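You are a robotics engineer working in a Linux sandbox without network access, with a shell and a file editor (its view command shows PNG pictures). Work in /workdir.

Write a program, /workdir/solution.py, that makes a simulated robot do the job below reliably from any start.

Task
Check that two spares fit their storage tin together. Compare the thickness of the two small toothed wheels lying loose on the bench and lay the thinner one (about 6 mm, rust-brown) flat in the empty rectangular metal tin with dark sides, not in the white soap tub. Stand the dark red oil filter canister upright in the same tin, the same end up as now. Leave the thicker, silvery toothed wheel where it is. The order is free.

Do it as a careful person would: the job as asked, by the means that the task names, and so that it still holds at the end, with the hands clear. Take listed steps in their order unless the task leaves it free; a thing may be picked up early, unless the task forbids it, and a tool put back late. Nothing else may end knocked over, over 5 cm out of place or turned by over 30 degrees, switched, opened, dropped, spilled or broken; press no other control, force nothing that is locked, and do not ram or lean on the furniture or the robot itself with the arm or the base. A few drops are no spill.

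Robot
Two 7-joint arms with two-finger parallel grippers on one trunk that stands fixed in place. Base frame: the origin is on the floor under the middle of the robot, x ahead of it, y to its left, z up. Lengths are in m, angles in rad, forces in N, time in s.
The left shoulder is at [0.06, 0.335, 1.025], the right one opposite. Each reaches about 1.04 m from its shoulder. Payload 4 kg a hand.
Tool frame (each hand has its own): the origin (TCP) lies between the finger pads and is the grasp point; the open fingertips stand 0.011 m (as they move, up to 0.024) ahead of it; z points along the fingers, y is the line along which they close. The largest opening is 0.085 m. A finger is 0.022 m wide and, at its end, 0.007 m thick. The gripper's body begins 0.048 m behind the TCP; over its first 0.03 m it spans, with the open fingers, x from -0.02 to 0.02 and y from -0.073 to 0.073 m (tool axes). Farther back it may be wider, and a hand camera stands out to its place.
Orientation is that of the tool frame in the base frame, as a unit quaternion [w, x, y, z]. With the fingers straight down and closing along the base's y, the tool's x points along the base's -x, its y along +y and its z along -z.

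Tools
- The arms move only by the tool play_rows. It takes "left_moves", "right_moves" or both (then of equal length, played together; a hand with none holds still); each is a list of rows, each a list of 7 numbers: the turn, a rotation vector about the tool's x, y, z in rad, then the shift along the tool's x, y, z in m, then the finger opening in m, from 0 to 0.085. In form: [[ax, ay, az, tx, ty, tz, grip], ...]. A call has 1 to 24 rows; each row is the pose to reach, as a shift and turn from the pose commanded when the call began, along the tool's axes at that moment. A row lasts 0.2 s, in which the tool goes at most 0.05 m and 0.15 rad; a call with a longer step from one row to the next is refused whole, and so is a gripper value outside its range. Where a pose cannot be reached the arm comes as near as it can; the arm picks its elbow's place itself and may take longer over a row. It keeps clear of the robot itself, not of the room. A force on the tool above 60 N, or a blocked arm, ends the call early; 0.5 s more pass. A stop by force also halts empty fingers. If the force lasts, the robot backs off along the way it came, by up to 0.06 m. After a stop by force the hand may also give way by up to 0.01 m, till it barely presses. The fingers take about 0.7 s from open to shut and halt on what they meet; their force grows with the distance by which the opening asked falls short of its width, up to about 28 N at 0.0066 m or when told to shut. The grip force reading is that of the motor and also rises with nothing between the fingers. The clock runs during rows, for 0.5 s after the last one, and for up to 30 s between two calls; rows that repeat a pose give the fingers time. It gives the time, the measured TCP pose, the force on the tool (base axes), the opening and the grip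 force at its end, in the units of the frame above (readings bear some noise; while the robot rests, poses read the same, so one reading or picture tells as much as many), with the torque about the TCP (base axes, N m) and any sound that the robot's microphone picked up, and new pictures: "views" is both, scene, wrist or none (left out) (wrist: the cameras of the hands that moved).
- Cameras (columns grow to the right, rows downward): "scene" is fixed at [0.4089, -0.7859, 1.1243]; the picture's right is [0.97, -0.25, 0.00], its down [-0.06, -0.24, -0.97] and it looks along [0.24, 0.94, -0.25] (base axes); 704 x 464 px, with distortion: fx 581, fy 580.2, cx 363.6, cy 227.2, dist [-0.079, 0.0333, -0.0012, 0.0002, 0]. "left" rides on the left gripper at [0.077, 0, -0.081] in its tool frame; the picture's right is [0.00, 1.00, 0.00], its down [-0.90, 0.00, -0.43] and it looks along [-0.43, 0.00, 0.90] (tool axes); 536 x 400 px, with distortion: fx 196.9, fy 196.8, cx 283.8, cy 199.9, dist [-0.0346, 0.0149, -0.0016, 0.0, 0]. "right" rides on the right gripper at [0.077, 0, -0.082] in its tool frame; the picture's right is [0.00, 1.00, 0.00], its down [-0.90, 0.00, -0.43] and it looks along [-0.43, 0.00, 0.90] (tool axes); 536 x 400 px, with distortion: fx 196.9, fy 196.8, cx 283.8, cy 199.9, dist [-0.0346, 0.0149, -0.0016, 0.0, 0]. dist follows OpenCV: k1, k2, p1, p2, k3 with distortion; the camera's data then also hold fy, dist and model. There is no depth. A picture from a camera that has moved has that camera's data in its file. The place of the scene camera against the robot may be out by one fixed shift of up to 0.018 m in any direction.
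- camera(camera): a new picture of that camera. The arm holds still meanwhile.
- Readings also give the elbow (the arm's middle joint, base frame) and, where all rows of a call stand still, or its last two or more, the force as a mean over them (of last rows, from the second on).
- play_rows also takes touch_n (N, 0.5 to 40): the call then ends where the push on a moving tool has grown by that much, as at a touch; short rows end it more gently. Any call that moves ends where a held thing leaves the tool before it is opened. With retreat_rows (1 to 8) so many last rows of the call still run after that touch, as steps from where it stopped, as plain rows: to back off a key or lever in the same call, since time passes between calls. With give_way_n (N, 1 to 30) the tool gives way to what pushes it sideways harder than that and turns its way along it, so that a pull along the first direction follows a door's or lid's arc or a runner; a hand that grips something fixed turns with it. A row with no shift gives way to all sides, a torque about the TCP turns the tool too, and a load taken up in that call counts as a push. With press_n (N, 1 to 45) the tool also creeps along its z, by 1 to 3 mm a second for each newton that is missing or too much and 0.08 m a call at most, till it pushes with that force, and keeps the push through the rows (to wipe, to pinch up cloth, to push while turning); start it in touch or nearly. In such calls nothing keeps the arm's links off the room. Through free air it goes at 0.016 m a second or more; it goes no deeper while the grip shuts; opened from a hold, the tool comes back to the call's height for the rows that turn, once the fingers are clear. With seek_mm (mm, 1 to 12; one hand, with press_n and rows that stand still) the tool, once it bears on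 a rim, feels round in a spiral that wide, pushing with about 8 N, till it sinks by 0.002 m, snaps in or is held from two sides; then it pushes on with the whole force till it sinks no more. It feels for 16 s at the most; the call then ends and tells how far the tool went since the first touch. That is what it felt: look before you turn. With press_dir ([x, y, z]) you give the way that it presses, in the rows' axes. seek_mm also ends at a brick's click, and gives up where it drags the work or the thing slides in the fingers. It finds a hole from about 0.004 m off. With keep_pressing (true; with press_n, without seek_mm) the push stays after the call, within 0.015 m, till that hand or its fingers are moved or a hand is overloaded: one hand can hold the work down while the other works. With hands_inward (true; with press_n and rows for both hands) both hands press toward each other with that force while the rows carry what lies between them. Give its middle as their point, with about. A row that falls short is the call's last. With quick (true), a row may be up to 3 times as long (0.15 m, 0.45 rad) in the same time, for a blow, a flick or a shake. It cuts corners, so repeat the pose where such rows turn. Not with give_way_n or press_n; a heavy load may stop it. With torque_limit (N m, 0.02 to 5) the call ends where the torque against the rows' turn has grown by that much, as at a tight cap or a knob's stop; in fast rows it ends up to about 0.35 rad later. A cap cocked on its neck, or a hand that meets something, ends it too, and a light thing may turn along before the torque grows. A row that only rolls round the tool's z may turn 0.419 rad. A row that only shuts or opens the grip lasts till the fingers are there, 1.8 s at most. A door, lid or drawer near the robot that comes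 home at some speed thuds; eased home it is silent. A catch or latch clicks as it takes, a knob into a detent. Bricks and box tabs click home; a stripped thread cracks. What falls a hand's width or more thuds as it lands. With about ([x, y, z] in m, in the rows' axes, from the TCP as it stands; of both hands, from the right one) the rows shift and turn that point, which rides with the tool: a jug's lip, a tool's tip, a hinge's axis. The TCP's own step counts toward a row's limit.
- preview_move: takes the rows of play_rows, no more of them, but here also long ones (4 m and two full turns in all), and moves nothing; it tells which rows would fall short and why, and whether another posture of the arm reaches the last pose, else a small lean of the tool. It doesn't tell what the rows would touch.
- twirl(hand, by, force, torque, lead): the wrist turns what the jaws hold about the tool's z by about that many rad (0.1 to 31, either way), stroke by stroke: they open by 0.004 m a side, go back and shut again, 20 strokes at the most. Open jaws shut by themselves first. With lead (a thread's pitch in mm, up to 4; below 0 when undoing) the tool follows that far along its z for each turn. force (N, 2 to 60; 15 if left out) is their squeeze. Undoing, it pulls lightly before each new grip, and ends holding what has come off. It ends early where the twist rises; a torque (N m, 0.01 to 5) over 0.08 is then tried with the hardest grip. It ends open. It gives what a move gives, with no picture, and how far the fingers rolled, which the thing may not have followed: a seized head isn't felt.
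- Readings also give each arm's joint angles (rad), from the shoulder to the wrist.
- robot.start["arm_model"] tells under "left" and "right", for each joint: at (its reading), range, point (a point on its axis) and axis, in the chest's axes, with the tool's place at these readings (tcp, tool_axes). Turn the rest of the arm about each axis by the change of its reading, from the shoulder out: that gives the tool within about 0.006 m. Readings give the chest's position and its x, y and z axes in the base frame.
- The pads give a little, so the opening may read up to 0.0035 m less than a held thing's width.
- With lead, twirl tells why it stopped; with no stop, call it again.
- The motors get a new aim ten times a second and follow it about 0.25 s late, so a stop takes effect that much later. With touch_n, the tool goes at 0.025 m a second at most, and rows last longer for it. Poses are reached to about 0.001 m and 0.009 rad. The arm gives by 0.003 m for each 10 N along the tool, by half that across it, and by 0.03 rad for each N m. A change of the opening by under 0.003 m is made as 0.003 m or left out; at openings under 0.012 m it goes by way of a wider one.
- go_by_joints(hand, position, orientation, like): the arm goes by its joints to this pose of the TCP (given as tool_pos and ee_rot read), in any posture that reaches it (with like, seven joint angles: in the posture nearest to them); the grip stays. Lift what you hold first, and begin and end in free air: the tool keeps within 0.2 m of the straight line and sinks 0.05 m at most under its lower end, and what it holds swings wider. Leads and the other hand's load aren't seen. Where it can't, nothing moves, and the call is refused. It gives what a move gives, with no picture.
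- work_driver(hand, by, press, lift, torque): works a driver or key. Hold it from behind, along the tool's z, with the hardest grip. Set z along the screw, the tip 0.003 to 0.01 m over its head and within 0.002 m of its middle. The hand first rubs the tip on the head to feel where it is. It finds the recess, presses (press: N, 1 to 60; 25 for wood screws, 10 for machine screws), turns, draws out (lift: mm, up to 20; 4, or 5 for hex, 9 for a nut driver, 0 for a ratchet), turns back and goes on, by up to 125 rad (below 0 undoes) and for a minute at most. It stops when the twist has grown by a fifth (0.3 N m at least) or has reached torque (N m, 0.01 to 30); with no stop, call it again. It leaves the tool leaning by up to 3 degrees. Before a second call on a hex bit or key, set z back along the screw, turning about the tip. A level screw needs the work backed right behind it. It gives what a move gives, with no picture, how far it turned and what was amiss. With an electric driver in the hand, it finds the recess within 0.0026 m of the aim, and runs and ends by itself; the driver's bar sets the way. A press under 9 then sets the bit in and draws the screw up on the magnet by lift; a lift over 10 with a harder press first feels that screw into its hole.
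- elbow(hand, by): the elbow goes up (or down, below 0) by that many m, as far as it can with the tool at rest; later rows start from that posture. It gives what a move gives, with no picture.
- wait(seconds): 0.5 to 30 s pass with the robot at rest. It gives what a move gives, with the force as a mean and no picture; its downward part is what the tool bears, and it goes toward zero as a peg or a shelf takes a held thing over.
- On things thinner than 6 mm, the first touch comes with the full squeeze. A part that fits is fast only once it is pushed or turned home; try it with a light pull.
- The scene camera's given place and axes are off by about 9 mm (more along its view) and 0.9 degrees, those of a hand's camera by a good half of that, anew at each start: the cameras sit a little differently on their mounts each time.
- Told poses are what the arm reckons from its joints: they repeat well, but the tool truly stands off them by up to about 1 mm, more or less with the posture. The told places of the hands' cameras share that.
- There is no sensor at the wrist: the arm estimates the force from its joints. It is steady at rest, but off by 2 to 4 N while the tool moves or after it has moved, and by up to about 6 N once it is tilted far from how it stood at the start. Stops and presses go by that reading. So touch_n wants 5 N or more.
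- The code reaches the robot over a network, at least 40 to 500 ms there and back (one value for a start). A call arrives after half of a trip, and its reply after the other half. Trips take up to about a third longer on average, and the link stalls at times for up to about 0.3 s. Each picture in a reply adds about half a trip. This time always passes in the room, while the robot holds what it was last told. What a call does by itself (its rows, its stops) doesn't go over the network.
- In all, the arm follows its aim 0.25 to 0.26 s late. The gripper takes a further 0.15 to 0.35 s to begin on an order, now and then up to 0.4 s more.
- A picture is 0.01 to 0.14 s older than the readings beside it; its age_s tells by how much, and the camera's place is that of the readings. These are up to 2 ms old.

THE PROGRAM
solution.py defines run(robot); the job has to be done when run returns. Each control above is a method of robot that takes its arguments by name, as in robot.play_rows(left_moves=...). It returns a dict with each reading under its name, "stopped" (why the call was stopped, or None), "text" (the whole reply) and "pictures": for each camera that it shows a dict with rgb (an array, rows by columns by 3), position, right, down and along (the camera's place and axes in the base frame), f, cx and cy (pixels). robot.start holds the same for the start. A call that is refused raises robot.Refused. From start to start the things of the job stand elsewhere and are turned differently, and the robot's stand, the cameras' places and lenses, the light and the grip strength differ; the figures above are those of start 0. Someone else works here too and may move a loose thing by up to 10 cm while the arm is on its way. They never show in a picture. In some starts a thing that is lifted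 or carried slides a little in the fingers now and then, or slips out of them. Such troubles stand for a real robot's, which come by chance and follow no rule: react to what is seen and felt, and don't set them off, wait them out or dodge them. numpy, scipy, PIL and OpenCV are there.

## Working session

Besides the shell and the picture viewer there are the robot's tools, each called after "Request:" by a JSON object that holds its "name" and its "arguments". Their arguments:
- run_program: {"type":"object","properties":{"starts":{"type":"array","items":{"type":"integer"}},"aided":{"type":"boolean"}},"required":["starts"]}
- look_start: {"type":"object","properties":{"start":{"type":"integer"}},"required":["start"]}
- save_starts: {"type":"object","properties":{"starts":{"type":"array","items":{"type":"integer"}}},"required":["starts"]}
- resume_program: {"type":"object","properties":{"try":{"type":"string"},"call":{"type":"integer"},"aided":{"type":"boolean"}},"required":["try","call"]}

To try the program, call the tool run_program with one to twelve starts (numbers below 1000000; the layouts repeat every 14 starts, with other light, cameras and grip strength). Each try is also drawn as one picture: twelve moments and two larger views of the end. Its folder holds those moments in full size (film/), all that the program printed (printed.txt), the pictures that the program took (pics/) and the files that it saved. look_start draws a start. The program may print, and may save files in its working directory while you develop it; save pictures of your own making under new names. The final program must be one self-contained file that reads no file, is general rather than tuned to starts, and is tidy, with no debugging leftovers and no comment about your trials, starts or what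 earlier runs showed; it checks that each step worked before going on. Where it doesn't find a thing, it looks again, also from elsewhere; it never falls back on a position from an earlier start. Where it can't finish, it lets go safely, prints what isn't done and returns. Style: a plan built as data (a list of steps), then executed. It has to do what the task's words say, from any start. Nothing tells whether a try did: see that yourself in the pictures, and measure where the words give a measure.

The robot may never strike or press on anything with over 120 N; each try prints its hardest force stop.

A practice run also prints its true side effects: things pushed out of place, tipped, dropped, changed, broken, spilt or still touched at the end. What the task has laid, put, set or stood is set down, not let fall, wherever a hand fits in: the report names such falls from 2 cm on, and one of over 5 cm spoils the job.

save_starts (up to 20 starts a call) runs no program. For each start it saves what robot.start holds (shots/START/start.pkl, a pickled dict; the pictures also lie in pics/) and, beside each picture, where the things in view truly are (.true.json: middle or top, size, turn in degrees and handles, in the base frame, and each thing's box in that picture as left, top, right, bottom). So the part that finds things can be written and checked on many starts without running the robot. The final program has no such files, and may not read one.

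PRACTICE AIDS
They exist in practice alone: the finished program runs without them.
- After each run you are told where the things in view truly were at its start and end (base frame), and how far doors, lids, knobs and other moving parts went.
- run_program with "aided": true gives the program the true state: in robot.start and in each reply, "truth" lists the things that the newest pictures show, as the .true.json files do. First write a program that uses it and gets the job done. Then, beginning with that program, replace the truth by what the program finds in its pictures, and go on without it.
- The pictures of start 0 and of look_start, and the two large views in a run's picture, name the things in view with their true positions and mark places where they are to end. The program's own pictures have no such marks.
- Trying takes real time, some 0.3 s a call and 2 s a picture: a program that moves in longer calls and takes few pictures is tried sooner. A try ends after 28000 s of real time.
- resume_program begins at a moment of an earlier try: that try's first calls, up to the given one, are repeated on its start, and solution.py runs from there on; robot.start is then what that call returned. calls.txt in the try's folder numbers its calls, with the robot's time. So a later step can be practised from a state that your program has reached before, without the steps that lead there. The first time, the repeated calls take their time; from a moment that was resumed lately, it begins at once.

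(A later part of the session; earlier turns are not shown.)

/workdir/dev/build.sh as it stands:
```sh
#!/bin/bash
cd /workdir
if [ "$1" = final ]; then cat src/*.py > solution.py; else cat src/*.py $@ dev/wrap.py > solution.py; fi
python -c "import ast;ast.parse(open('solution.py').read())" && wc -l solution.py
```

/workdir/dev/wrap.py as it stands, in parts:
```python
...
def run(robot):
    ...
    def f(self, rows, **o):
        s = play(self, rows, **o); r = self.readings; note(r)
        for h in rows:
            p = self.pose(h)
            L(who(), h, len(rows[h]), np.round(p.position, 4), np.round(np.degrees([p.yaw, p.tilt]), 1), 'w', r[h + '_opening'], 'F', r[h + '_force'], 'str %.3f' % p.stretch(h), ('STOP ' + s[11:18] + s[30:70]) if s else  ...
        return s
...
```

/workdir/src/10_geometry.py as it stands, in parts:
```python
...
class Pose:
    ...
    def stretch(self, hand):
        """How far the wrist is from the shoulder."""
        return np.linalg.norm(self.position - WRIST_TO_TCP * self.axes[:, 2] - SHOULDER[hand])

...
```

Request:
{"name": "run_program", "arguments": {"starts": [124,125,2026,3127,4228,5329,6430,7531,8632,9733,10834,11935]}}

```text
start 124: the program ran to its end; ended at 153 s after 84 calls; force stops 0; side effects: none; picture: runs/019_start124/film.png
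truly, at the start (base frame, m): old sprocket middle [0.648, 0.013, 0.803], turned -141.0 degrees; bolt tray top [0.717, 0.176, 0.804], turned 32.0 degrees; used oil filter middle [0.65, 0.29, 0.828], turned 45.0 degrees; tin of bolts middle [0.717, 0.176, 0.814], turned 32.0 degrees
truly, at the end (base frame, m): old sprocket middle [0.648, 0.013, 0.803], turned -141.0 degrees; bolt tray top [0.717, 0.176, 0.804], turned 32.0 degrees; used oil filter middle [0.65, 0.29, 0.828], turned 45.0 degrees
truly, parts that move: fourteenth length of the rear tyre bead turns from 0 (shut) to 85 (open) degrees: -0 at the start, -0 to -0 on the way, -0 at the end; fifteenth length of the rear tyre bead turns from 0 (shut) to 85 (open) degrees: -0 at the start, -0 to -0 on the way, -0 at the end; left bench drawer slides from 0 (shut) to 330 (open) mm: 0 at the start, 0 to 0 on the way, 0 at the end; sixteenth length of the rear tyre bead turns from 0 (shut) to 85 (open) degrees: -0 at the start, -0 to -0 on the way, -0 at the end; thirteenth length of the rear tyre bead turns from 0 (shut) to 85 (open) degrees: -0 at the start, -0 to -0 on the way, -0 at the end; twelfth length of the rear tyre bead turns from 0 (shut) to 85 (open) degrees: -0 at the start, -0 to -0 on the way, -0 at the end
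The brown wheel is about 5 mm thick, the silvery one about 12 mm.
Trying to lay the thin wheel flat in the tin: the left arm fell short of a pose.
Trying to lay the thin wheel flat in the tin: the left arm fell short of a pose.
Trying to lay the thin wheel flat in the tin: the left arm fell short of a pose.
Trying to lay the thin wheel flat in the tin: the left arm fell short of a pose.
Trying to lay the thin wheel flat in the tin: the left arm fell short of a pose.
Trying to lay the thin wheel flat in the tin: the left arm fell short of a pose.
Trying to lay the thin wheel flat in the tin: the left arm fell short of a pose.
Trying to lay the thin wheel flat in the tin: the left arm fell short of a pose.
Trying to lay the thin wheel flat in the tin: the left arm fell short of a pose.
Trying to lay the thin wheel flat in the tin: the left arm fell short of a pose.
Trying to lay the thin wheel flat in the tin: the left arm fell short of a pose.
Trying to lay the thin wheel flat in the tin: the left arm fell short of a pose.
Trying to lay the thin wheel flat in the tin: the left arm fell short of a pose.
Trying to lay the thin wheel flat in the tin: the left arm fell short of a pose.
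Trying to lay the thin wheel flat in the tin: the left arm fell short of a pose.
Trying to lay the thin wheel flat in the tin: the left arm fell short of a pose.
Trying to lay the thin wheel flat in the tin: the left arm fell short of a pose.
Trying to lay the thin wheel flat in the tin: the left arm fell short of a pose.
Trying to lay the thin wheel flat in the tin: the left arm fell short of a pose.
Trying to lay the thin wheel flat in the tin: the left arm fell short of a pose.
Not done: lay the thin wheel flat in the tin; leave room beside the wheel; stand the filter upright in the tin; see both in the tin together.

start 125: the program ran to its end; ended at 349 s after 227 calls; force stops 0; side effects: none; picture: runs/019_start125/film.png
truly, at the start (base frame, m): old sprocket middle [0.72, -0.342, 0.803], turned -111.0 degrees; bolt tray top [0.677, 0.04, 0.804], turned -6.0 degrees; used oil filter middle [0.682, 0.228, 0.828], turned -33.0 degrees; tin of bolts middle [0.677, 0.04, 0.814], turned -6.0 degrees; gear wheel middle [0.7, -0.07, 0.806], turned -90.0 degrees
truly, at the end (base frame, m): old sprocket middle [0.656, 0.042, 0.807], turned -71.0 degrees; bolt tray top [0.677, 0.04, 0.804], turned -6.0 degrees; used oil filter middle [0.706, 0.048, 0.832], turned -50.0 degrees
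truly, parts that move: fourteenth length of the rear tyre bead turns from 0 (shut) to 85 (open) degrees: -0 at the start, -0 to -0 on the way, -0 at the end; thirteenth length of the rear tyre bead turns from 0 (shut) to 85 (open) degrees: -0 at the start, -0 to -0 on the way, -0 at the end; left bench drawer slides from 0 (shut) to 330 (open) mm: 0 at the start, 0 to 0 on the way, 0 at the end; fifteenth length of the rear tyre bead turns from 0 (shut) to 85 (open) degrees: -0 at the start, -0 to -0 on the way, -0 at the end; eleventh length of the rear tyre bead turns from 0 (shut) to 85 (open) degrees: -0 at the start, -0 to -0 on the way, -0 at the end; twelfth length of the rear tyre bead turns from 0 (shut) to 85 (open) degrees: -0 at the start, -0 to -0 on the way, -0 at the end; right bench drawer slides from 0 (shut) to 330 (open) mm: 0 at the start, 0 to 0 on the way, 0 at the end
The brown wheel is about 6 mm thick, the silvery one about 12 mm.
Trying to lay the thin wheel flat in the tin: the thin wheel is not where it was.
Trying to lay the thin wheel flat in the tin: the thin wheel slipped out of the fingers.
Trying to lay the thin wheel flat in the tin: the thin wheel slipped out of the fingers.
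Trying to lay the thin wheel flat in the tin: the thin wheel slipped out of the fingers.
Trying to lay the thin wheel flat in the tin: the thin wheel slipped out of the fingers.
Trying to lay the thin wheel flat in the tin: the thin wheel slipped out of the fingers.
Trying to stand the filter upright in the tin: the oil filter slipped out of the fingers.
Trying to stand the filter upright in the tin: the oil filter slipped out of the fingers.
Trying to stand the filter upright in the tin: the oil filter slipped out of the fingers.
The thin wheel and the oil filter fit in the tin together.

start 2026: the program ran to its end; ended at 175 s after 78 calls; force stops 0; side effects: none; picture: runs/019_start2026/film.png
truly, at the start (base frame, m): old sprocket middle [0.89, -0.285, 0.803], turned -92.0 degrees; bolt tray top [0.881, 0.062, 0.804], turned -122.0 degrees; used oil filter middle [0.833, 0.321, 0.828], turned 11.0 degrees
truly, at the end (base frame, m): old sprocket middle [0.865, 0.037, 0.807], turned -38.0 degrees; bolt tray top [0.881, 0.062, 0.804], turned -122.0 degrees; used oil filter middle [0.901, 0.079, 0.832], turned -5.0 degrees
truly, parts that move: fourteenth length of the rear tyre bead turns from 0 (shut) to 85 (open) degrees: -0 at the start, -0 to -0 on the way, -0 at the end; left bench drawer slides from 0 (shut) to 330 (open) mm: 0 at the start, 0 to 0 on the way, 0 at the end; thirteenth length of the rear tyre bead turns from 0 (shut) to 85 (open) degrees: -0 at the start, -0 to -0 on the way, -0 at the end; new inner tube valve pin slides from 0 (shut) to 2 (open) mm: -0 at the start, -0 to -0 on the way, -0 at the end; twelfth length of the rear tyre bead turns from 0 (shut) to 85 (open) degrees: -0 at the start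, -0 to -0 on the way, -0 at the end; fifteenth length of the rear tyre bead turns from 0 (shut) to 85 (open) degrees: -0 at the start, -0 to -0 on the way, -0 at the end
The brown wheel is about 6 mm thick, the silvery one about 11 mm.
The thin wheel and the oil filter fit in the tin together.

start 3127: the program ran to its end; ended at 149 s after 74 calls; force stops 0; side effects: none; picture: runs/019_start3127/film.png
truly, at the start (base frame, m): old sprocket middle [0.655, -0.367, 0.803], turned -119.0 degrees; bolt tray top [0.771, -0.052, 0.804], turned -49.0 degrees; used oil filter middle [0.673, 0.167, 0.828], turned -9.0 degrees; gear wheel middle [0.65, -0.07, 0.806], turned -90.0 degrees; tin of bolts middle [0.771, -0.052, 0.814], turned -49.0 degrees
truly, at the end (base frame, m): old sprocket middle [0.771, -0.033, 0.807], turned -83.0 degrees; bolt tray top [0.771, -0.052, 0.804], turned -49.0 degrees; used oil filter middle [0.782, -0.082, 0.832], turned -29.0 degrees
truly, parts that move: fourteenth length of the rear tyre bead turns from 0 (shut) to 85 (open) degrees: -0 at the start, -0 to -0 on the way, -0 at the end; fifteenth length of the rear tyre bead turns from 0 (shut) to 85 (open) degrees: -0 at the start, -0 to -0 on the way, -0 at the end; left bench drawer slides from 0 (shut) to 330 (open) mm: 0 at the start, 0 to 0 on the way, 0 at the end; twelfth length of the rear tyre bead turns from 0 (shut) to 85 (open) degrees: -0 at the start, -0 to -0 on the way, -0 at the end; thirteenth length of the rear tyre bead turns from 0 (shut) to 85 (open) degrees: -0 at the start, -0 to -0 on the way, -0 at the end; right bench drawer slides from 0 (shut) to 330 (open) mm: 0 at the start, 0 to 0 on the way, 0 at the end
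The brown wheel is about 7 mm thick, the silvery one about 12 mm.
The thin wheel and the oil filter fit in the tin together.

start 4228: the program ran to its end; ended at 227 s after 151 calls; force stops 0; side effects: none; picture: runs/019_start4228/film.png
truly, at the start (base frame, m): old sprocket middle [0.607, -0.265, 0.803], turned -174.0 degrees; bolt tray top [0.73, -0.19, 0.804], turned -111.0 degrees; used oil filter middle [0.732, 0.123, 0.828], turned 56.0 degrees; gear wheel middle [0.65, -0.07, 0.806], turned -90.0 degrees
truly, at the end (base frame, m): old sprocket middle [0.731, -0.179, 0.807], turned 162.0 degrees; bolt tray top [0.73, -0.19, 0.804], turned -111.0 degrees; used oil filter middle [0.732, 0.123, 0.828], turned 56.0 degrees
truly, parts that move: fourteenth length of the rear tyre bead turns from 0 (shut) to 85 (open) degrees: -0 at the start, -0 to -0 on the way, -0 at the end; thirteenth length of the rear tyre bead turns from 0 (shut) to 85 (open) degrees: -0 at the start, -0 to -0 on the way, -0 at the end; left bench drawer slides from 0 (shut) to 330 (open) mm: 0 at the start, 0 to 0 on the way, 0 at the end; twelfth length of the rear tyre bead turns from 0 (shut) to 85 (open) degrees: -0 at the start, -0 to -0 on the way, -0 at the end; eleventh length of the rear tyre bead turns from 0 (shut) to 85 (open) degrees: -0 at the start, -0 to -0 on the way, -0 at the end; fifteenth length of the rear tyre bead turns from 0 (shut) to 85 (open) degrees: -0 at the start, -0 to -0 on the way, -0 at the end
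The brown wheel is about 5 mm thick, the silvery one about 10 mm.
Trying to lay the thin wheel flat in the tin: the thin wheel slipped out of the fingers.
Trying to lay the thin wheel flat in the tin: the thin wheel slipped out of the fingers.
Trying to leave room beside the wheel: the right arm fell short of a pose.
Trying to leave room beside the wheel: the right arm fell short of a pose.
Trying to leave room beside the wheel: the right arm fell short of a pose.
Trying to stand the filter upright in the tin: the right arm fell short of a pose.
Trying to stand the filter upright in the tin: the right arm fell short of a pose.
Trying to stand the filter upright in the tin: the right arm fell short of a pose.
Trying to stand the filter upright in the tin: the right arm fell short of a pose.
Trying to stand the filter upright in the tin: the right arm fell short of a pose.
Trying to stand the filter upright in the tin: the right arm fell short of a pose.
Trying to stand the filter upright in the tin: the right arm fell short of a pose.
Trying to stand the filter upright in the tin: the right arm fell short of a pose.
Trying to stand the filter upright in the tin: the right arm fell short of a pose.
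Trying to stand the filter upright in the tin: the right arm fell short of a pose.
Trying to stand the filter upright in the tin: the right arm fell short of a pose.
Trying to stand the filter upright in the tin: the right arm fell short of a pose.
Trying to stand the filter upright in the tin: the right arm fell short of a pose.
Trying to stand the filter upright in the tin: the right arm fell short of a pose.
Trying to stand the filter upright in the tin: the right arm fell short of a pose.
Trying to stand the filter upright in the tin: the right arm fell short of a pose.
Trying to stand the filter upright in the tin: the right arm fell short of a pose.
Trying to stand the filter upright in the tin: the right arm fell short of a pose.
Trying to stand the filter upright in the tin: the right arm fell short of a pose.
Trying to stand the filter upright in the tin: the right arm fell short of a pose.
Not done: leave room beside the wheel; stand the filter upright in the tin; see both in the tin together.

start 5329: the program ran to its end; ended at 140 s after 77 calls; force stops 0; side effects: none; picture: runs/019_start5329/film.png
truly, at the start (base frame, m): old sprocket middle [0.892, -0.347, 0.803], turned 133.0 degrees; bolt tray top [0.767, -0.003, 0.804], turned -83.0 degrees; used oil filter middle [0.852, 0.114, 0.828], turned 167.0 degrees
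truly, at the end (base frame, m): old sprocket middle [0.781, -0.018, 0.807], turned 145.0 degrees; bolt tray top [0.767, -0.005, 0.804], turned -83.0 degrees; used oil filter middle [0.754, 0.023, 0.832], turned 158.0 degrees
truly, parts that move: thirteenth length of the rear tyre bead turns from 0 (shut) to 85 (open) degrees: -0 at the start, -0 to -0 on the way, -0 at the end; left bench drawer slides from 0 (shut) to 330 (open) mm: 0 at the start, 0 to 0 on the way, 0 at the end; fourteenth length of the rear tyre bead turns from 0 (shut) to 85 (open) degrees: -0 at the start, -0 to -0 on the way, -0 at the end; twelfth length of the rear tyre bead turns from 0 (shut) to 85 (open) degrees: -0 at the start, -0 to -0 on the way, -0 at the end; new inner tube valve pin slides from 0 (shut) to 2 (open) mm: -0 at the start, -0 to -0 on the way, -0 at the end
The brown wheel is about 5 mm thick, the silvery one about 10 mm.
The thin wheel and the oil filter fit in the tin together.

start 6430: the program ran to its end; ended at 153 s after 89 calls; force stops 0; side effects: none; picture: runs/019_start6430/film.png
truly, at the start (base frame, m): old sprocket middle [0.742, -0.289, 0.803], turned 31.0 degrees; bolt tray top [0.822, 0.093, 0.804], turned 85.0 degrees; used oil filter middle [0.809, 0.241, 0.828], turned 94.0 degrees
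truly, at the end (base frame, m): old sprocket middle [0.834, 0.076, 0.807], turned 32.0 degrees; bolt tray top [0.822, 0.093, 0.804], turned 85.0 degrees; used oil filter middle [0.814, 0.122, 0.832], turned 84.0 degrees
truly, parts that move: left bench drawer slides from 0 (shut) to 330 (open) mm: 0 at the start, 0 to 0 on the way, 0 at the end; thirteenth length of the rear tyre bead turns from 0 (shut) to 85 (open) degrees: -0 at the start, -0 to -0 on the way, -0 at the end; right bench drawer slides from 0 (shut) to 330 (open) mm: 0 at the start, 0 to 0 on the way, 0 at the end
The brown wheel is about 6 mm thick, the silvery one about 12 mm.
Trying to lay the thin wheel flat in the tin: the thin wheel is not where it was.
The thin wheel and the oil filter fit in the tin together.

start 7531: the program ran to its end; ended at 464 s after 258 calls; force stops 0; side effects: bolt tray was pushed out of place; picture: runs/019_start7531/film.png
truly, at the start (base frame, m): old sprocket middle [0.72, -0.342, 0.803], turned -111.0 degrees; bolt tray top [0.677, 0.04, 0.804], turned -6.0 degrees; used oil filter middle [0.682, 0.228, 0.828], turned -33.0 degrees; tin of bolts middle [0.677, 0.04, 0.814], turned -6.0 degrees; gear wheel middle [0.7, -0.07, 0.806], turned -90.0 degrees
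truly, at the end (base frame, m): old sprocket middle [0.709, 0.178, 0.807], turned -11.0 degrees; bolt tray top [0.719, 0.196, 0.804], turned 58.0 degrees; used oil filter middle [0.726, 0.227, 0.832], turned -132.0 degrees; tin of bolts middle [0.719, 0.196, 0.814], turned 58.0 degrees
truly, parts that move: left bench drawer slides from 0 (shut) to 330 (open) mm: 0 at the start, 0 to 0 on the way, 0 at the end; twelfth length of the rear tyre bead turns from 0 (shut) to 85 (open) degrees: -0 at the start, -0 to -0 on the way, -0 at the end; fourteenth length of the rear tyre bead turns from 0 (shut) to 85 (open) degrees: -0 at the start, -0 to -0 on the way, -0 at the end; thirteenth length of the rear tyre bead turns from 0 (shut) to 85 (open) degrees: -0 at the start, -0 to -0 on the way, -0 at the end; right bench drawer slides from 0 (shut) to 330 (open) mm: 0 at the start, 0 to 0 on the way, 0 at the end; eleventh length of the rear tyre bead turns from 0 (shut) to 85 (open) degrees: -0 at the start, -0 to -0 on the way, -0 at the end; fifteenth length of the rear tyre bead turns from 0 (shut) to 85 (open) degrees: -0 at the start, -0 to -0 on the way, -0 at the end
The brown wheel is about 5 mm thick, the silvery one about 12 mm.
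Trying to stand the filter upright in the tin: the oil filter slipped out of the fingers.
Trying to have the filter standing: the oil filter could not be set down on the bench.
Trying to stand the filter upright in the tin: the oil filter could not be set down in the tin.
Trying to see where the tin is: the tin is hidden or gone.
Trying to stand the filter upright in the tin: the oil filter slipped out of the fingers.
The thin wheel and the oil filter fit in the tin together.

start 8632: the program ran to its end; ended at 178 s after 76 calls; force stops 0; side effects: none; picture: runs/019_start8632/film.png
truly, at the start (base frame, m): old sprocket middle [0.808, -0.338, 0.803], turned -19.0 degrees; bolt tray top [0.838, -0.016, 0.804], turned 79.0 degrees; used oil filter middle [0.69, 0.086, 0.828], turned -61.0 degrees
truly, at the end (base frame, m): old sprocket middle [0.848, -0.033, 0.807], turned -28.0 degrees; bolt tray top [0.838, -0.016, 0.804], turned 79.0 degrees; used oil filter middle [0.834, 0.016, 0.832], turned -63.0 degrees
truly, parts that move: thirteenth length of the rear tyre bead turns from 0 (shut) to 85 (open) degrees: -0 at the start, -0 to -0 on the way, -0 at the end; fourteenth length of the rear tyre bead turns from 0 (shut) to 85 (open) degrees: -0 at the start, -0 to -0 on the way, -0 at the end; left bench drawer slides from 0 (shut) to 330 (open) mm: 0 at the start, 0 to 0 on the way, 0 at the end; twelfth length of the rear tyre bead turns from 0 (shut) to 85 (open) degrees: -0 at the start, -0 to -0 on the way, -0 at the end; fifteenth length of the rear tyre bead turns from 0 (shut) to 85 (open) degrees: -0 at the start, -0 to -0 on the way, -0 at the end; eleventh length of the rear tyre bead turns from 0 (shut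) to 85 (open) degrees: -0 at the start, -0 to -0 on the way, -0 at the end; sixteenth length of the rear tyre bead turns from 0 (shut) to 85 (open) degrees: -0 at the start, -0 to -0 on the way, -0 at the end
The brown wheel is about 7 mm thick, the silvery one about 12 mm.
The thin wheel and the oil filter fit in the tin together.

start 9733: the program ran to its end; ended at 174 s after 93 calls; force stops 0; side effects: none; picture: runs/019_start9733/film.png
truly, at the start (base frame, m): old sprocket middle [0.72, -0.18, 0.803], turned -100.0 degrees; bolt tray top [0.847, 0.239, 0.804], turned -175.0 degrees; used oil filter middle [0.771, 0.098, 0.828], turned -161.0 degrees; gear wheel middle [0.75, -0.07, 0.806], turned -90.0 degrees
truly, at the end (base frame, m): old sprocket middle [0.864, 0.234, 0.807], turned -112.0 degrees; bolt tray top [0.847, 0.239, 0.804], turned -175.0 degrees; used oil filter middle [0.816, 0.248, 0.832], turned -150.0 degrees
truly, parts that move: left bench drawer slides from 0 (shut) to 330 (open) mm: 0 at the start, 0 to 0 on the way, 0 at the end; thirteenth length of the rear tyre bead turns from 0 (shut) to 85 (open) degrees: -0 at the start, -0 to -0 on the way, -0 at the end; fourteenth length of the rear tyre bead turns from 0 (shut) to 85 (open) degrees: -0 at the start, -0 to -0 on the way, -0 at the end; fifteenth length of the rear tyre bead turns from 0 (shut) to 85 (open) degrees: -0 at the start, -0 to -0 on the way, -0 at the end; sixteenth length of the rear tyre bead turns from 0 (shut) to 85 (open) degrees: -0 at the start, -0 to -0 on the way, -0 at the end; first length of the rear tyre bead turns from 0 (shut) to 85 (open) degrees: -0 at the start, -0 to -0 on the way, -0 at the end; twelfth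 length of the rear tyre bead turns from 0 (shut) to 85 (open) degrees: -0 at the start, -0 to -0 on the way, -0 at the end
The brown wheel is about 5 mm thick, the silvery one about 11 mm.
Trying to lay the thin wheel flat in the tin: the thin wheel is not where it was.
The thin wheel and the oil filter fit in the tin together.

start 10834: the program ran to its end; ended at 177 s after 90 calls; force stops 0; side effects: none; picture: runs/019_start10834/film.png
truly, at the start (base frame, m): old sprocket middle [0.648, 0.013, 0.803], turned -141.0 degrees; bolt tray top [0.717, 0.176, 0.804], turned 32.0 degrees; used oil filter middle [0.65, 0.29, 0.828], turned 45.0 degrees; tin of bolts middle [0.717, 0.176, 0.814], turned 32.0 degrees; left bench drawer middle [0.738, 0.37, 0.685], slid to 0.0 (shut 0.0, open 0.33); gear wheel middle [0.65, -0.07, 0.806], turned -90.0 degrees; thirteenth length of the rear tyre bead middle [0.917, 0.404, 0.898], turned to -0.0 degrees (shut 0.0, open 85.0)
truly, at the end (base frame, m): old sprocket middle [0.7, 0.165, 0.807], turned -115.0 degrees; bolt tray top [0.717, 0.176, 0.804], turned 32.0 degrees; used oil filter middle [0.747, 0.182, 0.832], turned 36.0 degrees
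truly, parts that move: left bench drawer slides from 0 (shut) to 330 (open) mm: 0 at the start, 0 to 0 on the way, 0 at the end; thirteenth length of the rear tyre bead turns from 0 (shut) to 85 (open) degrees: -0 at the start, -0 to -0 on the way, -0 at the end; fourteenth length of the rear tyre bead turns from 0 (shut) to 85 (open) degrees: -0 at the start, -0 to -0 on the way, -0 at the end; fifteenth length of the rear tyre bead turns from 0 (shut) to 85 (open) degrees: -0 at the start, -0 to -0 on the way, -0 at the end; twelfth length of the rear tyre bead turns from 0 (shut) to 85 (open) degrees: -0 at the start, -0 to -0 on the way, -0 at the end; eleventh length of the rear tyre bead turns from 0 (shut) to 85 (open) degrees: -0 at the start, -0 to -0 on the way, -0 at the end
The brown wheel is about 6 mm thick, the silvery one about 12 mm.
Trying to lay the thin wheel flat in the tin: the thin wheel is not where it was.
The thin wheel and the oil filter fit in the tin together.

start 11935: the program ran to its end; ended at 142 s after 75 calls; force stops 0; side effects: none; picture: runs/019_start11935/film.png
truly, at the start (base frame, m): old sprocket middle [0.733, -0.237, 0.803], turned 122.0 degrees; bolt tray top [0.812, -0.056, 0.804], turned -4.0 degrees; used oil filter middle [0.838, 0.216, 0.828], turned 11.0 degrees; gear wheel middle [0.7, -0.02, 0.806], turned -90.0 degrees
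truly, at the end (base frame, m): old sprocket middle [0.792, -0.056, 0.807], turned 152.0 degrees; bolt tray top [0.812, -0.056, 0.804], turned -4.0 degrees; used oil filter middle [0.843, -0.047, 0.832], turned -6.0 degrees
truly, parts that move: fourteenth length of the rear tyre bead turns from 0 (shut) to 85 (open) degrees: -0 at the start, -0 to -0 on the way, -0 at the end; thirteenth length of the rear tyre bead turns from 0 (shut) to 85 (open) degrees: -0 at the start, -0 to -0 on the way, -0 at the end; left bench drawer slides from 0 (shut) to 330 (open) mm: 0 at the start, 0 to 0 on the way, 0 at the end; fifteenth length of the rear tyre bead turns from 0 (shut) to 85 (open) degrees: -0 at the start, -0 to -0 on the way, -0 at the end; sixteenth length of the rear tyre bead turns from 0 (shut) to 85 (open) degrees: -0 at the start, -0 to -0 on the way, -0 at the end; eleventh length of the rear tyre bead turns from 0 (shut) to 85 (open) degrees: -0 at the start, -0 to -0 on the way, -0 at the end; first length of the rear tyre bead turns from 0 (shut) to 85 (open) degrees: -0 at the start, -0 to -0 on the way, -0 at the end
The brown wheel is about 5 mm thick, the silvery one about 12 mm.
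The thin wheel and the oil filter fit in the tin together.
```

View /workdir/runs/019_start124/film.png

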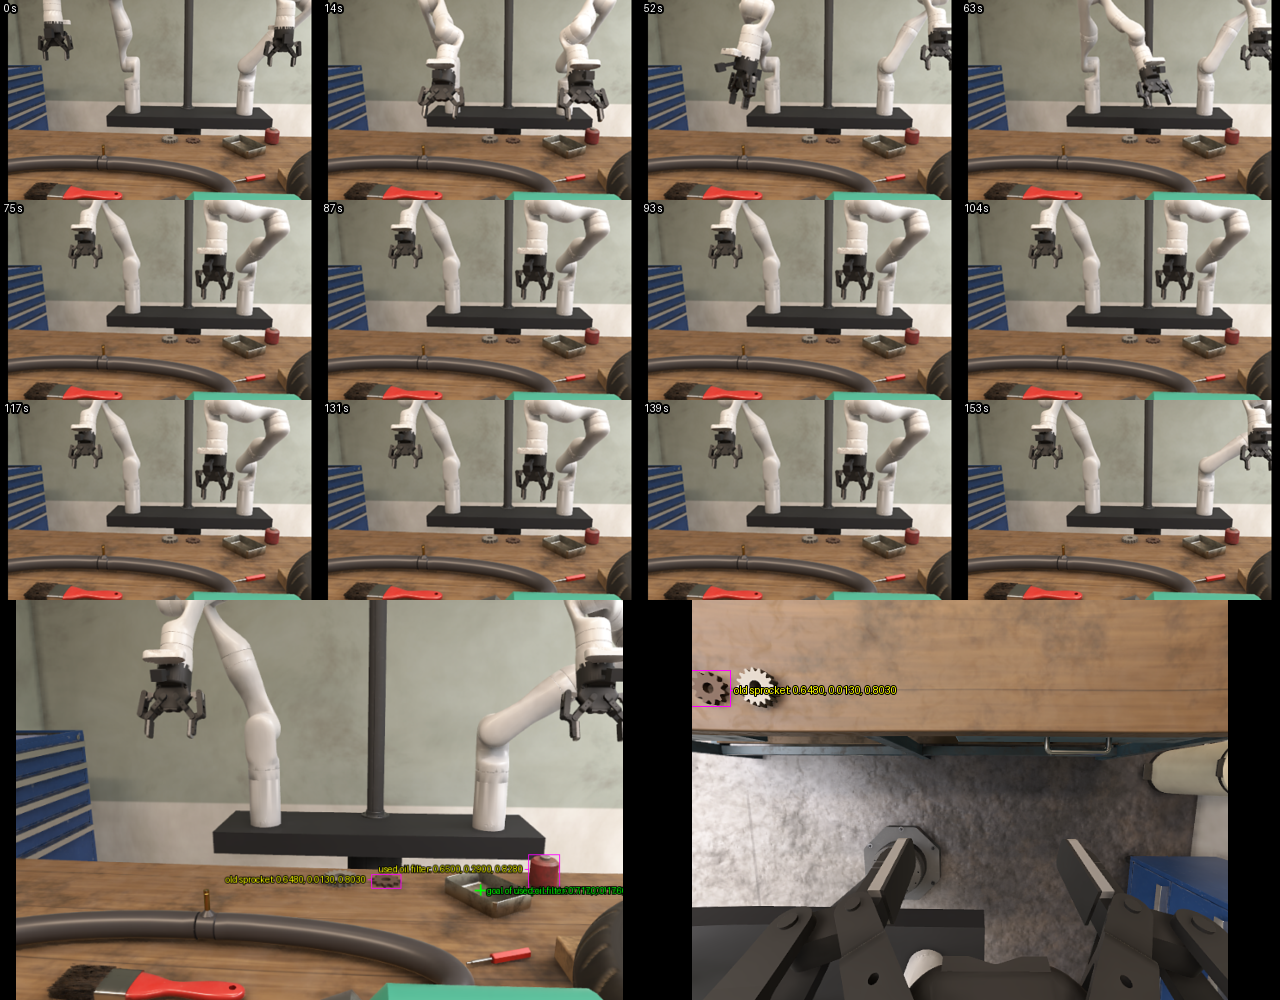

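View /workdir/runs/019_start7531/film.png

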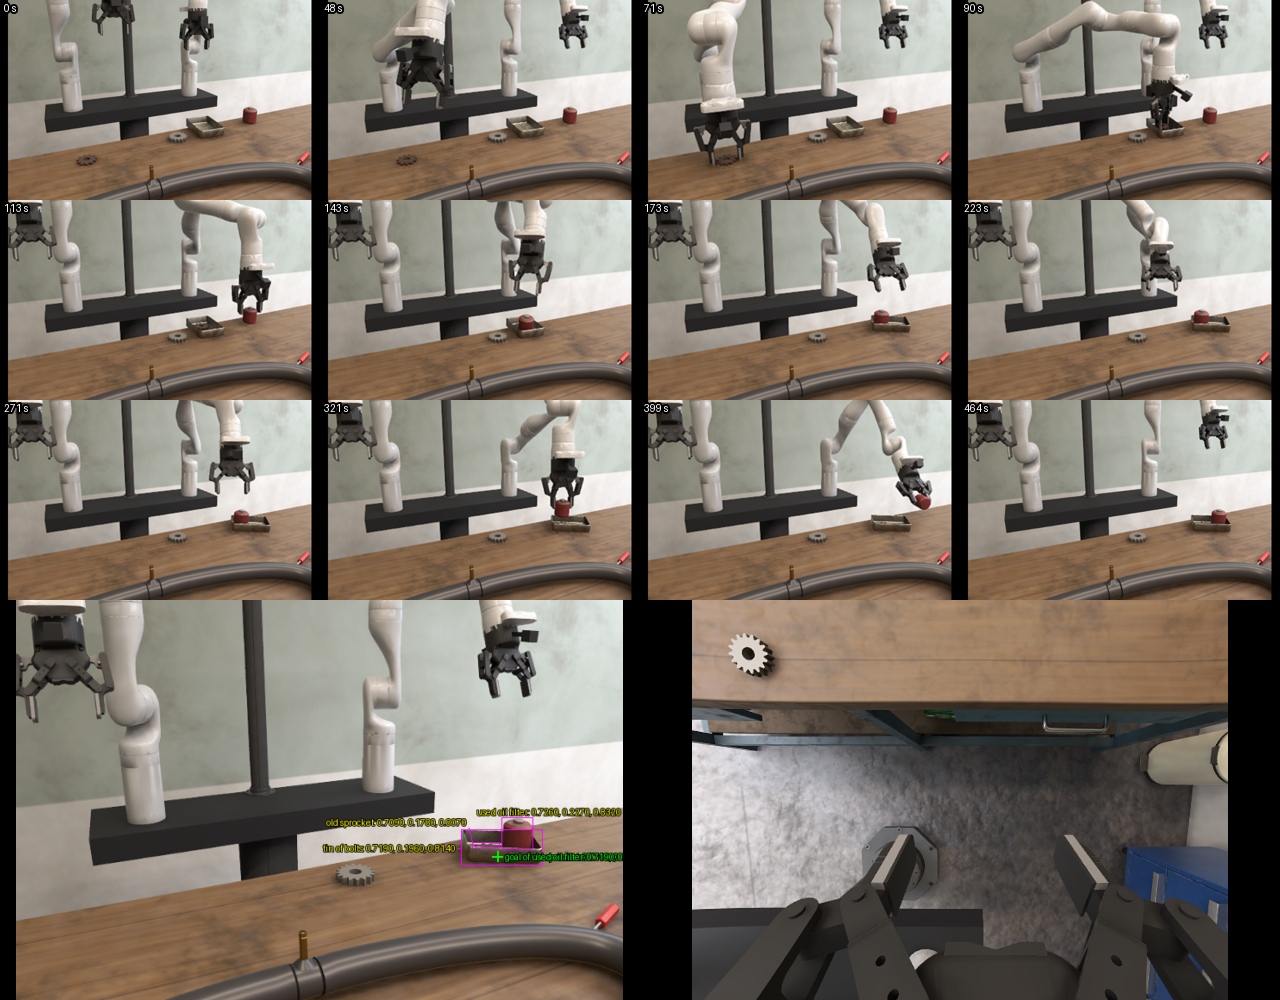

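```bash
cd /workdir && sed -n '20,40p' runs/019_start124/calls.txt | tr '\n' ';'; echo; sed -n '78,100p' runs/019_start4228/calls.txt | tr '\n' ';'; echo; cat dev/dev_kin.py | head -80
```

```text
20 61.3 s camera;21 63.5 s play_rows;22 63.8 s camera;23 69.4 s play_rows;24 73.2 s play_rows;25 74.3 s play_rows;26 75.3 s play_rows;27 77.2 s play_rows;28 78.2 s play_rows;29 79.1 s play_rows;30 81.0 s play_rows;31 82.0 s play_rows;32 83.0 s play_rows;33 84.8 s play_rows;34 85.8 s play_rows;35 86.8 s play_rows;36 88.7 s play_rows;37 89.7 s play_rows;38 90.7 s play_rows;39 92.5 s play_rows;40 93.5 s play_rows;
78 142.2 s play_rows;79 143.9 s play_rows;80 144.8 s play_rows;81 145.8 s play_rows;82 147.4 s play_rows;83 148.4 s play_rows;84 149.6 s play_rows;85 151.2 s play_rows;86 152.2 s play_rows;87 153.2 s play_rows;88 153.4 s camera;89 154.6 s play_rows;90 155.6 s play_rows;91 156.5 s play_rows;92 157.5 s play_rows;93 159.2 s play_rows;94 160.2 s play_rows;95 161.1 s play_rows;96 162.8 s play_rows;97 163.8 s play_rows;98 164.7 s play_rows;99 166.4 s play_rows;100 167.3 s play_rows;
import pickle,json,glob,numpy as np
from scipy.spatial.transform import Rotation as Rot
for s in range(20):
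    d=pickle.load(open(f'shots/{s}/start.pkl','rb'))
    out=[]
    for h in ['left','right']:
        q=d[h+'_ee_rot'];R=Rot.from_quat([*q[1:],q[0]]).as_matrix();p=np.array(d[h+'_tool_pos']);c=d['pictures'][h]
        out.append((d[h+'_joint angles'],np.round(R.T@(c['position']-p),4).tolist(),np.round(R.T@c['along'],3).tolist()))
    print(s,out[0][0],out[1][0],out[0][1],out[1][1],out[0][2], c['cx'],c['dist'][0])
m=d['arm_model']['left'];P=np.array(m['point'])
print(np.linalg.norm(P[3]-P[1]),np.linalg.norm(P[5]-P[3]),np.linalg.norm(np.array(m['tcp'])-P[5]))
```

```bash
cd /workdir && python - <<'E'
p='dev/wrap.py';s=open(p).read()
s=s.replace("""'str %.3f' % p.stretch(h),""","""'str %.3f' % p.stretch(h), 'q', np.round(r[h + '_joint angles'], 2),""")
s=s.replace("""if 'sound' in l or 'short' in l])""","""if 'sound' in l or 'short' in l or 'limit' in l or 'reach' in l])""")
open(p,'w').write(s)
E
dev/build.sh
```

```text
1727 solution.py
```

Request:
{"name": "run_program", "arguments": {"starts": [124,4228,7531], "aided": true}}

```text
start 124: the program ran to its end; ended at 216 s after 108 calls; force stops 0; side effects: none; picture: runs/020_start124/film.png
truly, at the start (base frame, m): old sprocket middle [0.648, 0.013, 0.803], turned -141.0 degrees; bolt tray top [0.717, 0.176, 0.804], turned 32.0 degrees; used oil filter middle [0.65, 0.29, 0.828], turned 45.0 degrees; tin of bolts middle [0.717, 0.176, 0.814], turned 32.0 degrees
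truly, at the end (base frame, m): old sprocket middle [0.699, 0.164, 0.807], turned -116.0 degrees; bolt tray top [0.717, 0.176, 0.804], turned 32.0 degrees; used oil filter middle [0.748, 0.181, 0.832], turned 36.0 degrees
truly, parts that move: fourteenth length of the rear tyre bead turns from 0 (shut) to 85 (open) degrees: -0 at the start, -0 to -0 on the way, -0 at the end; fifteenth length of the rear tyre bead turns from 0 (shut) to 85 (open) degrees: -0 at the start, -0 to -0 on the way, -0 at the end; left bench drawer slides from 0 (shut) to 330 (open) mm: 0 at the start, 0 to 0 on the way, 0 at the end; sixteenth length of the rear tyre bead turns from 0 (shut) to 85 (open) degrees: -0 at the start, -0 to -0 on the way, -0 at the end; thirteenth length of the rear tyre bead turns from 0 (shut) to 85 (open) degrees: -0 at the start, -0 to -0 on the way, -0 at the end; twelfth length of the rear tyre bead turns from 0 (shut) to 85 (open) degrees: -0 at the start, -0 to -0 on the way, -0 at the end; eleventh length of the rear tyre bead turns from 0 (shut) to 85 (open) degrees: -0 at the start, -0 to -0 on the way, -0 at the end
t=216 views=42  5/12 mm. W slipped. F slipped. DONE

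start 4228: the program ran to its end; ended at 210 s after 123 calls; force stops 0; side effects: none; picture: runs/020_start4228/film.png
truly, at the start (base frame, m): old sprocket middle [0.607, -0.265, 0.803], turned -174.0 degrees; bolt tray top [0.73, -0.19, 0.804], turned -111.0 degrees; used oil filter middle [0.732, 0.123, 0.828], turned 56.0 degrees; gear wheel middle [0.65, -0.07, 0.806], turned -90.0 degrees
truly, at the end (base frame, m): old sprocket middle [0.722, -0.211, 0.807], turned -147.0 degrees; bolt tray top [0.73, -0.19, 0.804], turned -111.0 degrees; used oil filter middle [0.732, 0.123, 0.828], turned 56.0 degrees
truly, parts that move: fourteenth length of the rear tyre bead turns from 0 (shut) to 85 (open) degrees: -0 at the start, -0 to -0 on the way, -0 at the end; thirteenth length of the rear tyre bead turns from 0 (shut) to 85 (open) degrees: -0 at the start, -0 to -0 on the way, -0 at the end; left bench drawer slides from 0 (shut) to 330 (open) mm: 0 at the start, 0 to 0 on the way, 0 at the end; twelfth length of the rear tyre bead turns from 0 (shut) to 85 (open) degrees: -0 at the start, -0 to -0 on the way, -0 at the end; fifteenth length of the rear tyre bead turns from 0 (shut) to 85 (open) degrees: -0 at the start, -0 to -0 on the way, -0 at the end; right bench drawer slides from 0 (shut) to 330 (open) mm: 0 at the start, 0 to 0 on the way, 0 at the end
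t=210 views=25  5/11 mm. W moved. the right arm fell short of a pose. the right arm fell short of a pose. the right arm fell short of a pose. the right arm fell short of a pose. the right arm fell short of a pose. the right arm fell short of a pose. the right arm fell short of a pose. the right arm fell short of a pose. the right arm fell short of a pose. the right arm fell short of a pose. the right arm fell short of a pose. the right arm fell short of a pose. the right arm fell short of a pose. the right arm fell short of a pose. the right arm fell short of a pose. the right arm fell short of a pose. the right arm fell short of a pose. the right arm fell short of a pose. the right arm fell short of a pose. the right arm fell short of a pose. Not done: stand the filter upright in the tin; see both in the tin together.

start 7531: the program ran to its end; ended at 187 s after 102 calls; force stops 0; side effects: none; picture: runs/020_start7531/film.png
truly, at the start (base frame, m): old sprocket middle [0.72, -0.342, 0.803], turned -111.0 degrees; bolt tray top [0.677, 0.04, 0.804], turned -6.0 degrees; used oil filter middle [0.682, 0.228, 0.828], turned -33.0 degrees; tin of bolts middle [0.677, 0.04, 0.814], turned -6.0 degrees; gear wheel middle [0.7, -0.07, 0.806], turned -90.0 degrees
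truly, at the end (base frame, m): old sprocket middle [0.656, 0.042, 0.807], turned -78.0 degrees; bolt tray top [0.677, 0.04, 0.804], turned -6.0 degrees; used oil filter middle [0.707, 0.049, 0.832], turned -49.0 degrees
truly, parts that move: left bench drawer slides from 0 (shut) to 330 (open) mm: 0 at the start, 0 to 0 on the way, 0 at the end; twelfth length of the rear tyre bead turns from 0 (shut) to 85 (open) degrees: -0 at the start, -0 to -0 on the way, -0 at the end; fourteenth length of the rear tyre bead turns from 0 (shut) to 85 (open) degrees: -0 at the start, -0 to -0 on the way, -0 at the end; thirteenth length of the rear tyre bead turns from 0 (shut) to 85 (open) degrees: -0 at the start, -0 to -0 on the way, -0 at the end; right bench drawer slides from 0 (shut) to 330 (open) mm: 0 at the start, 0 to 0 on the way, 0 at the end
t=187 views=42  5/12 mm. F slipped. DONE
```

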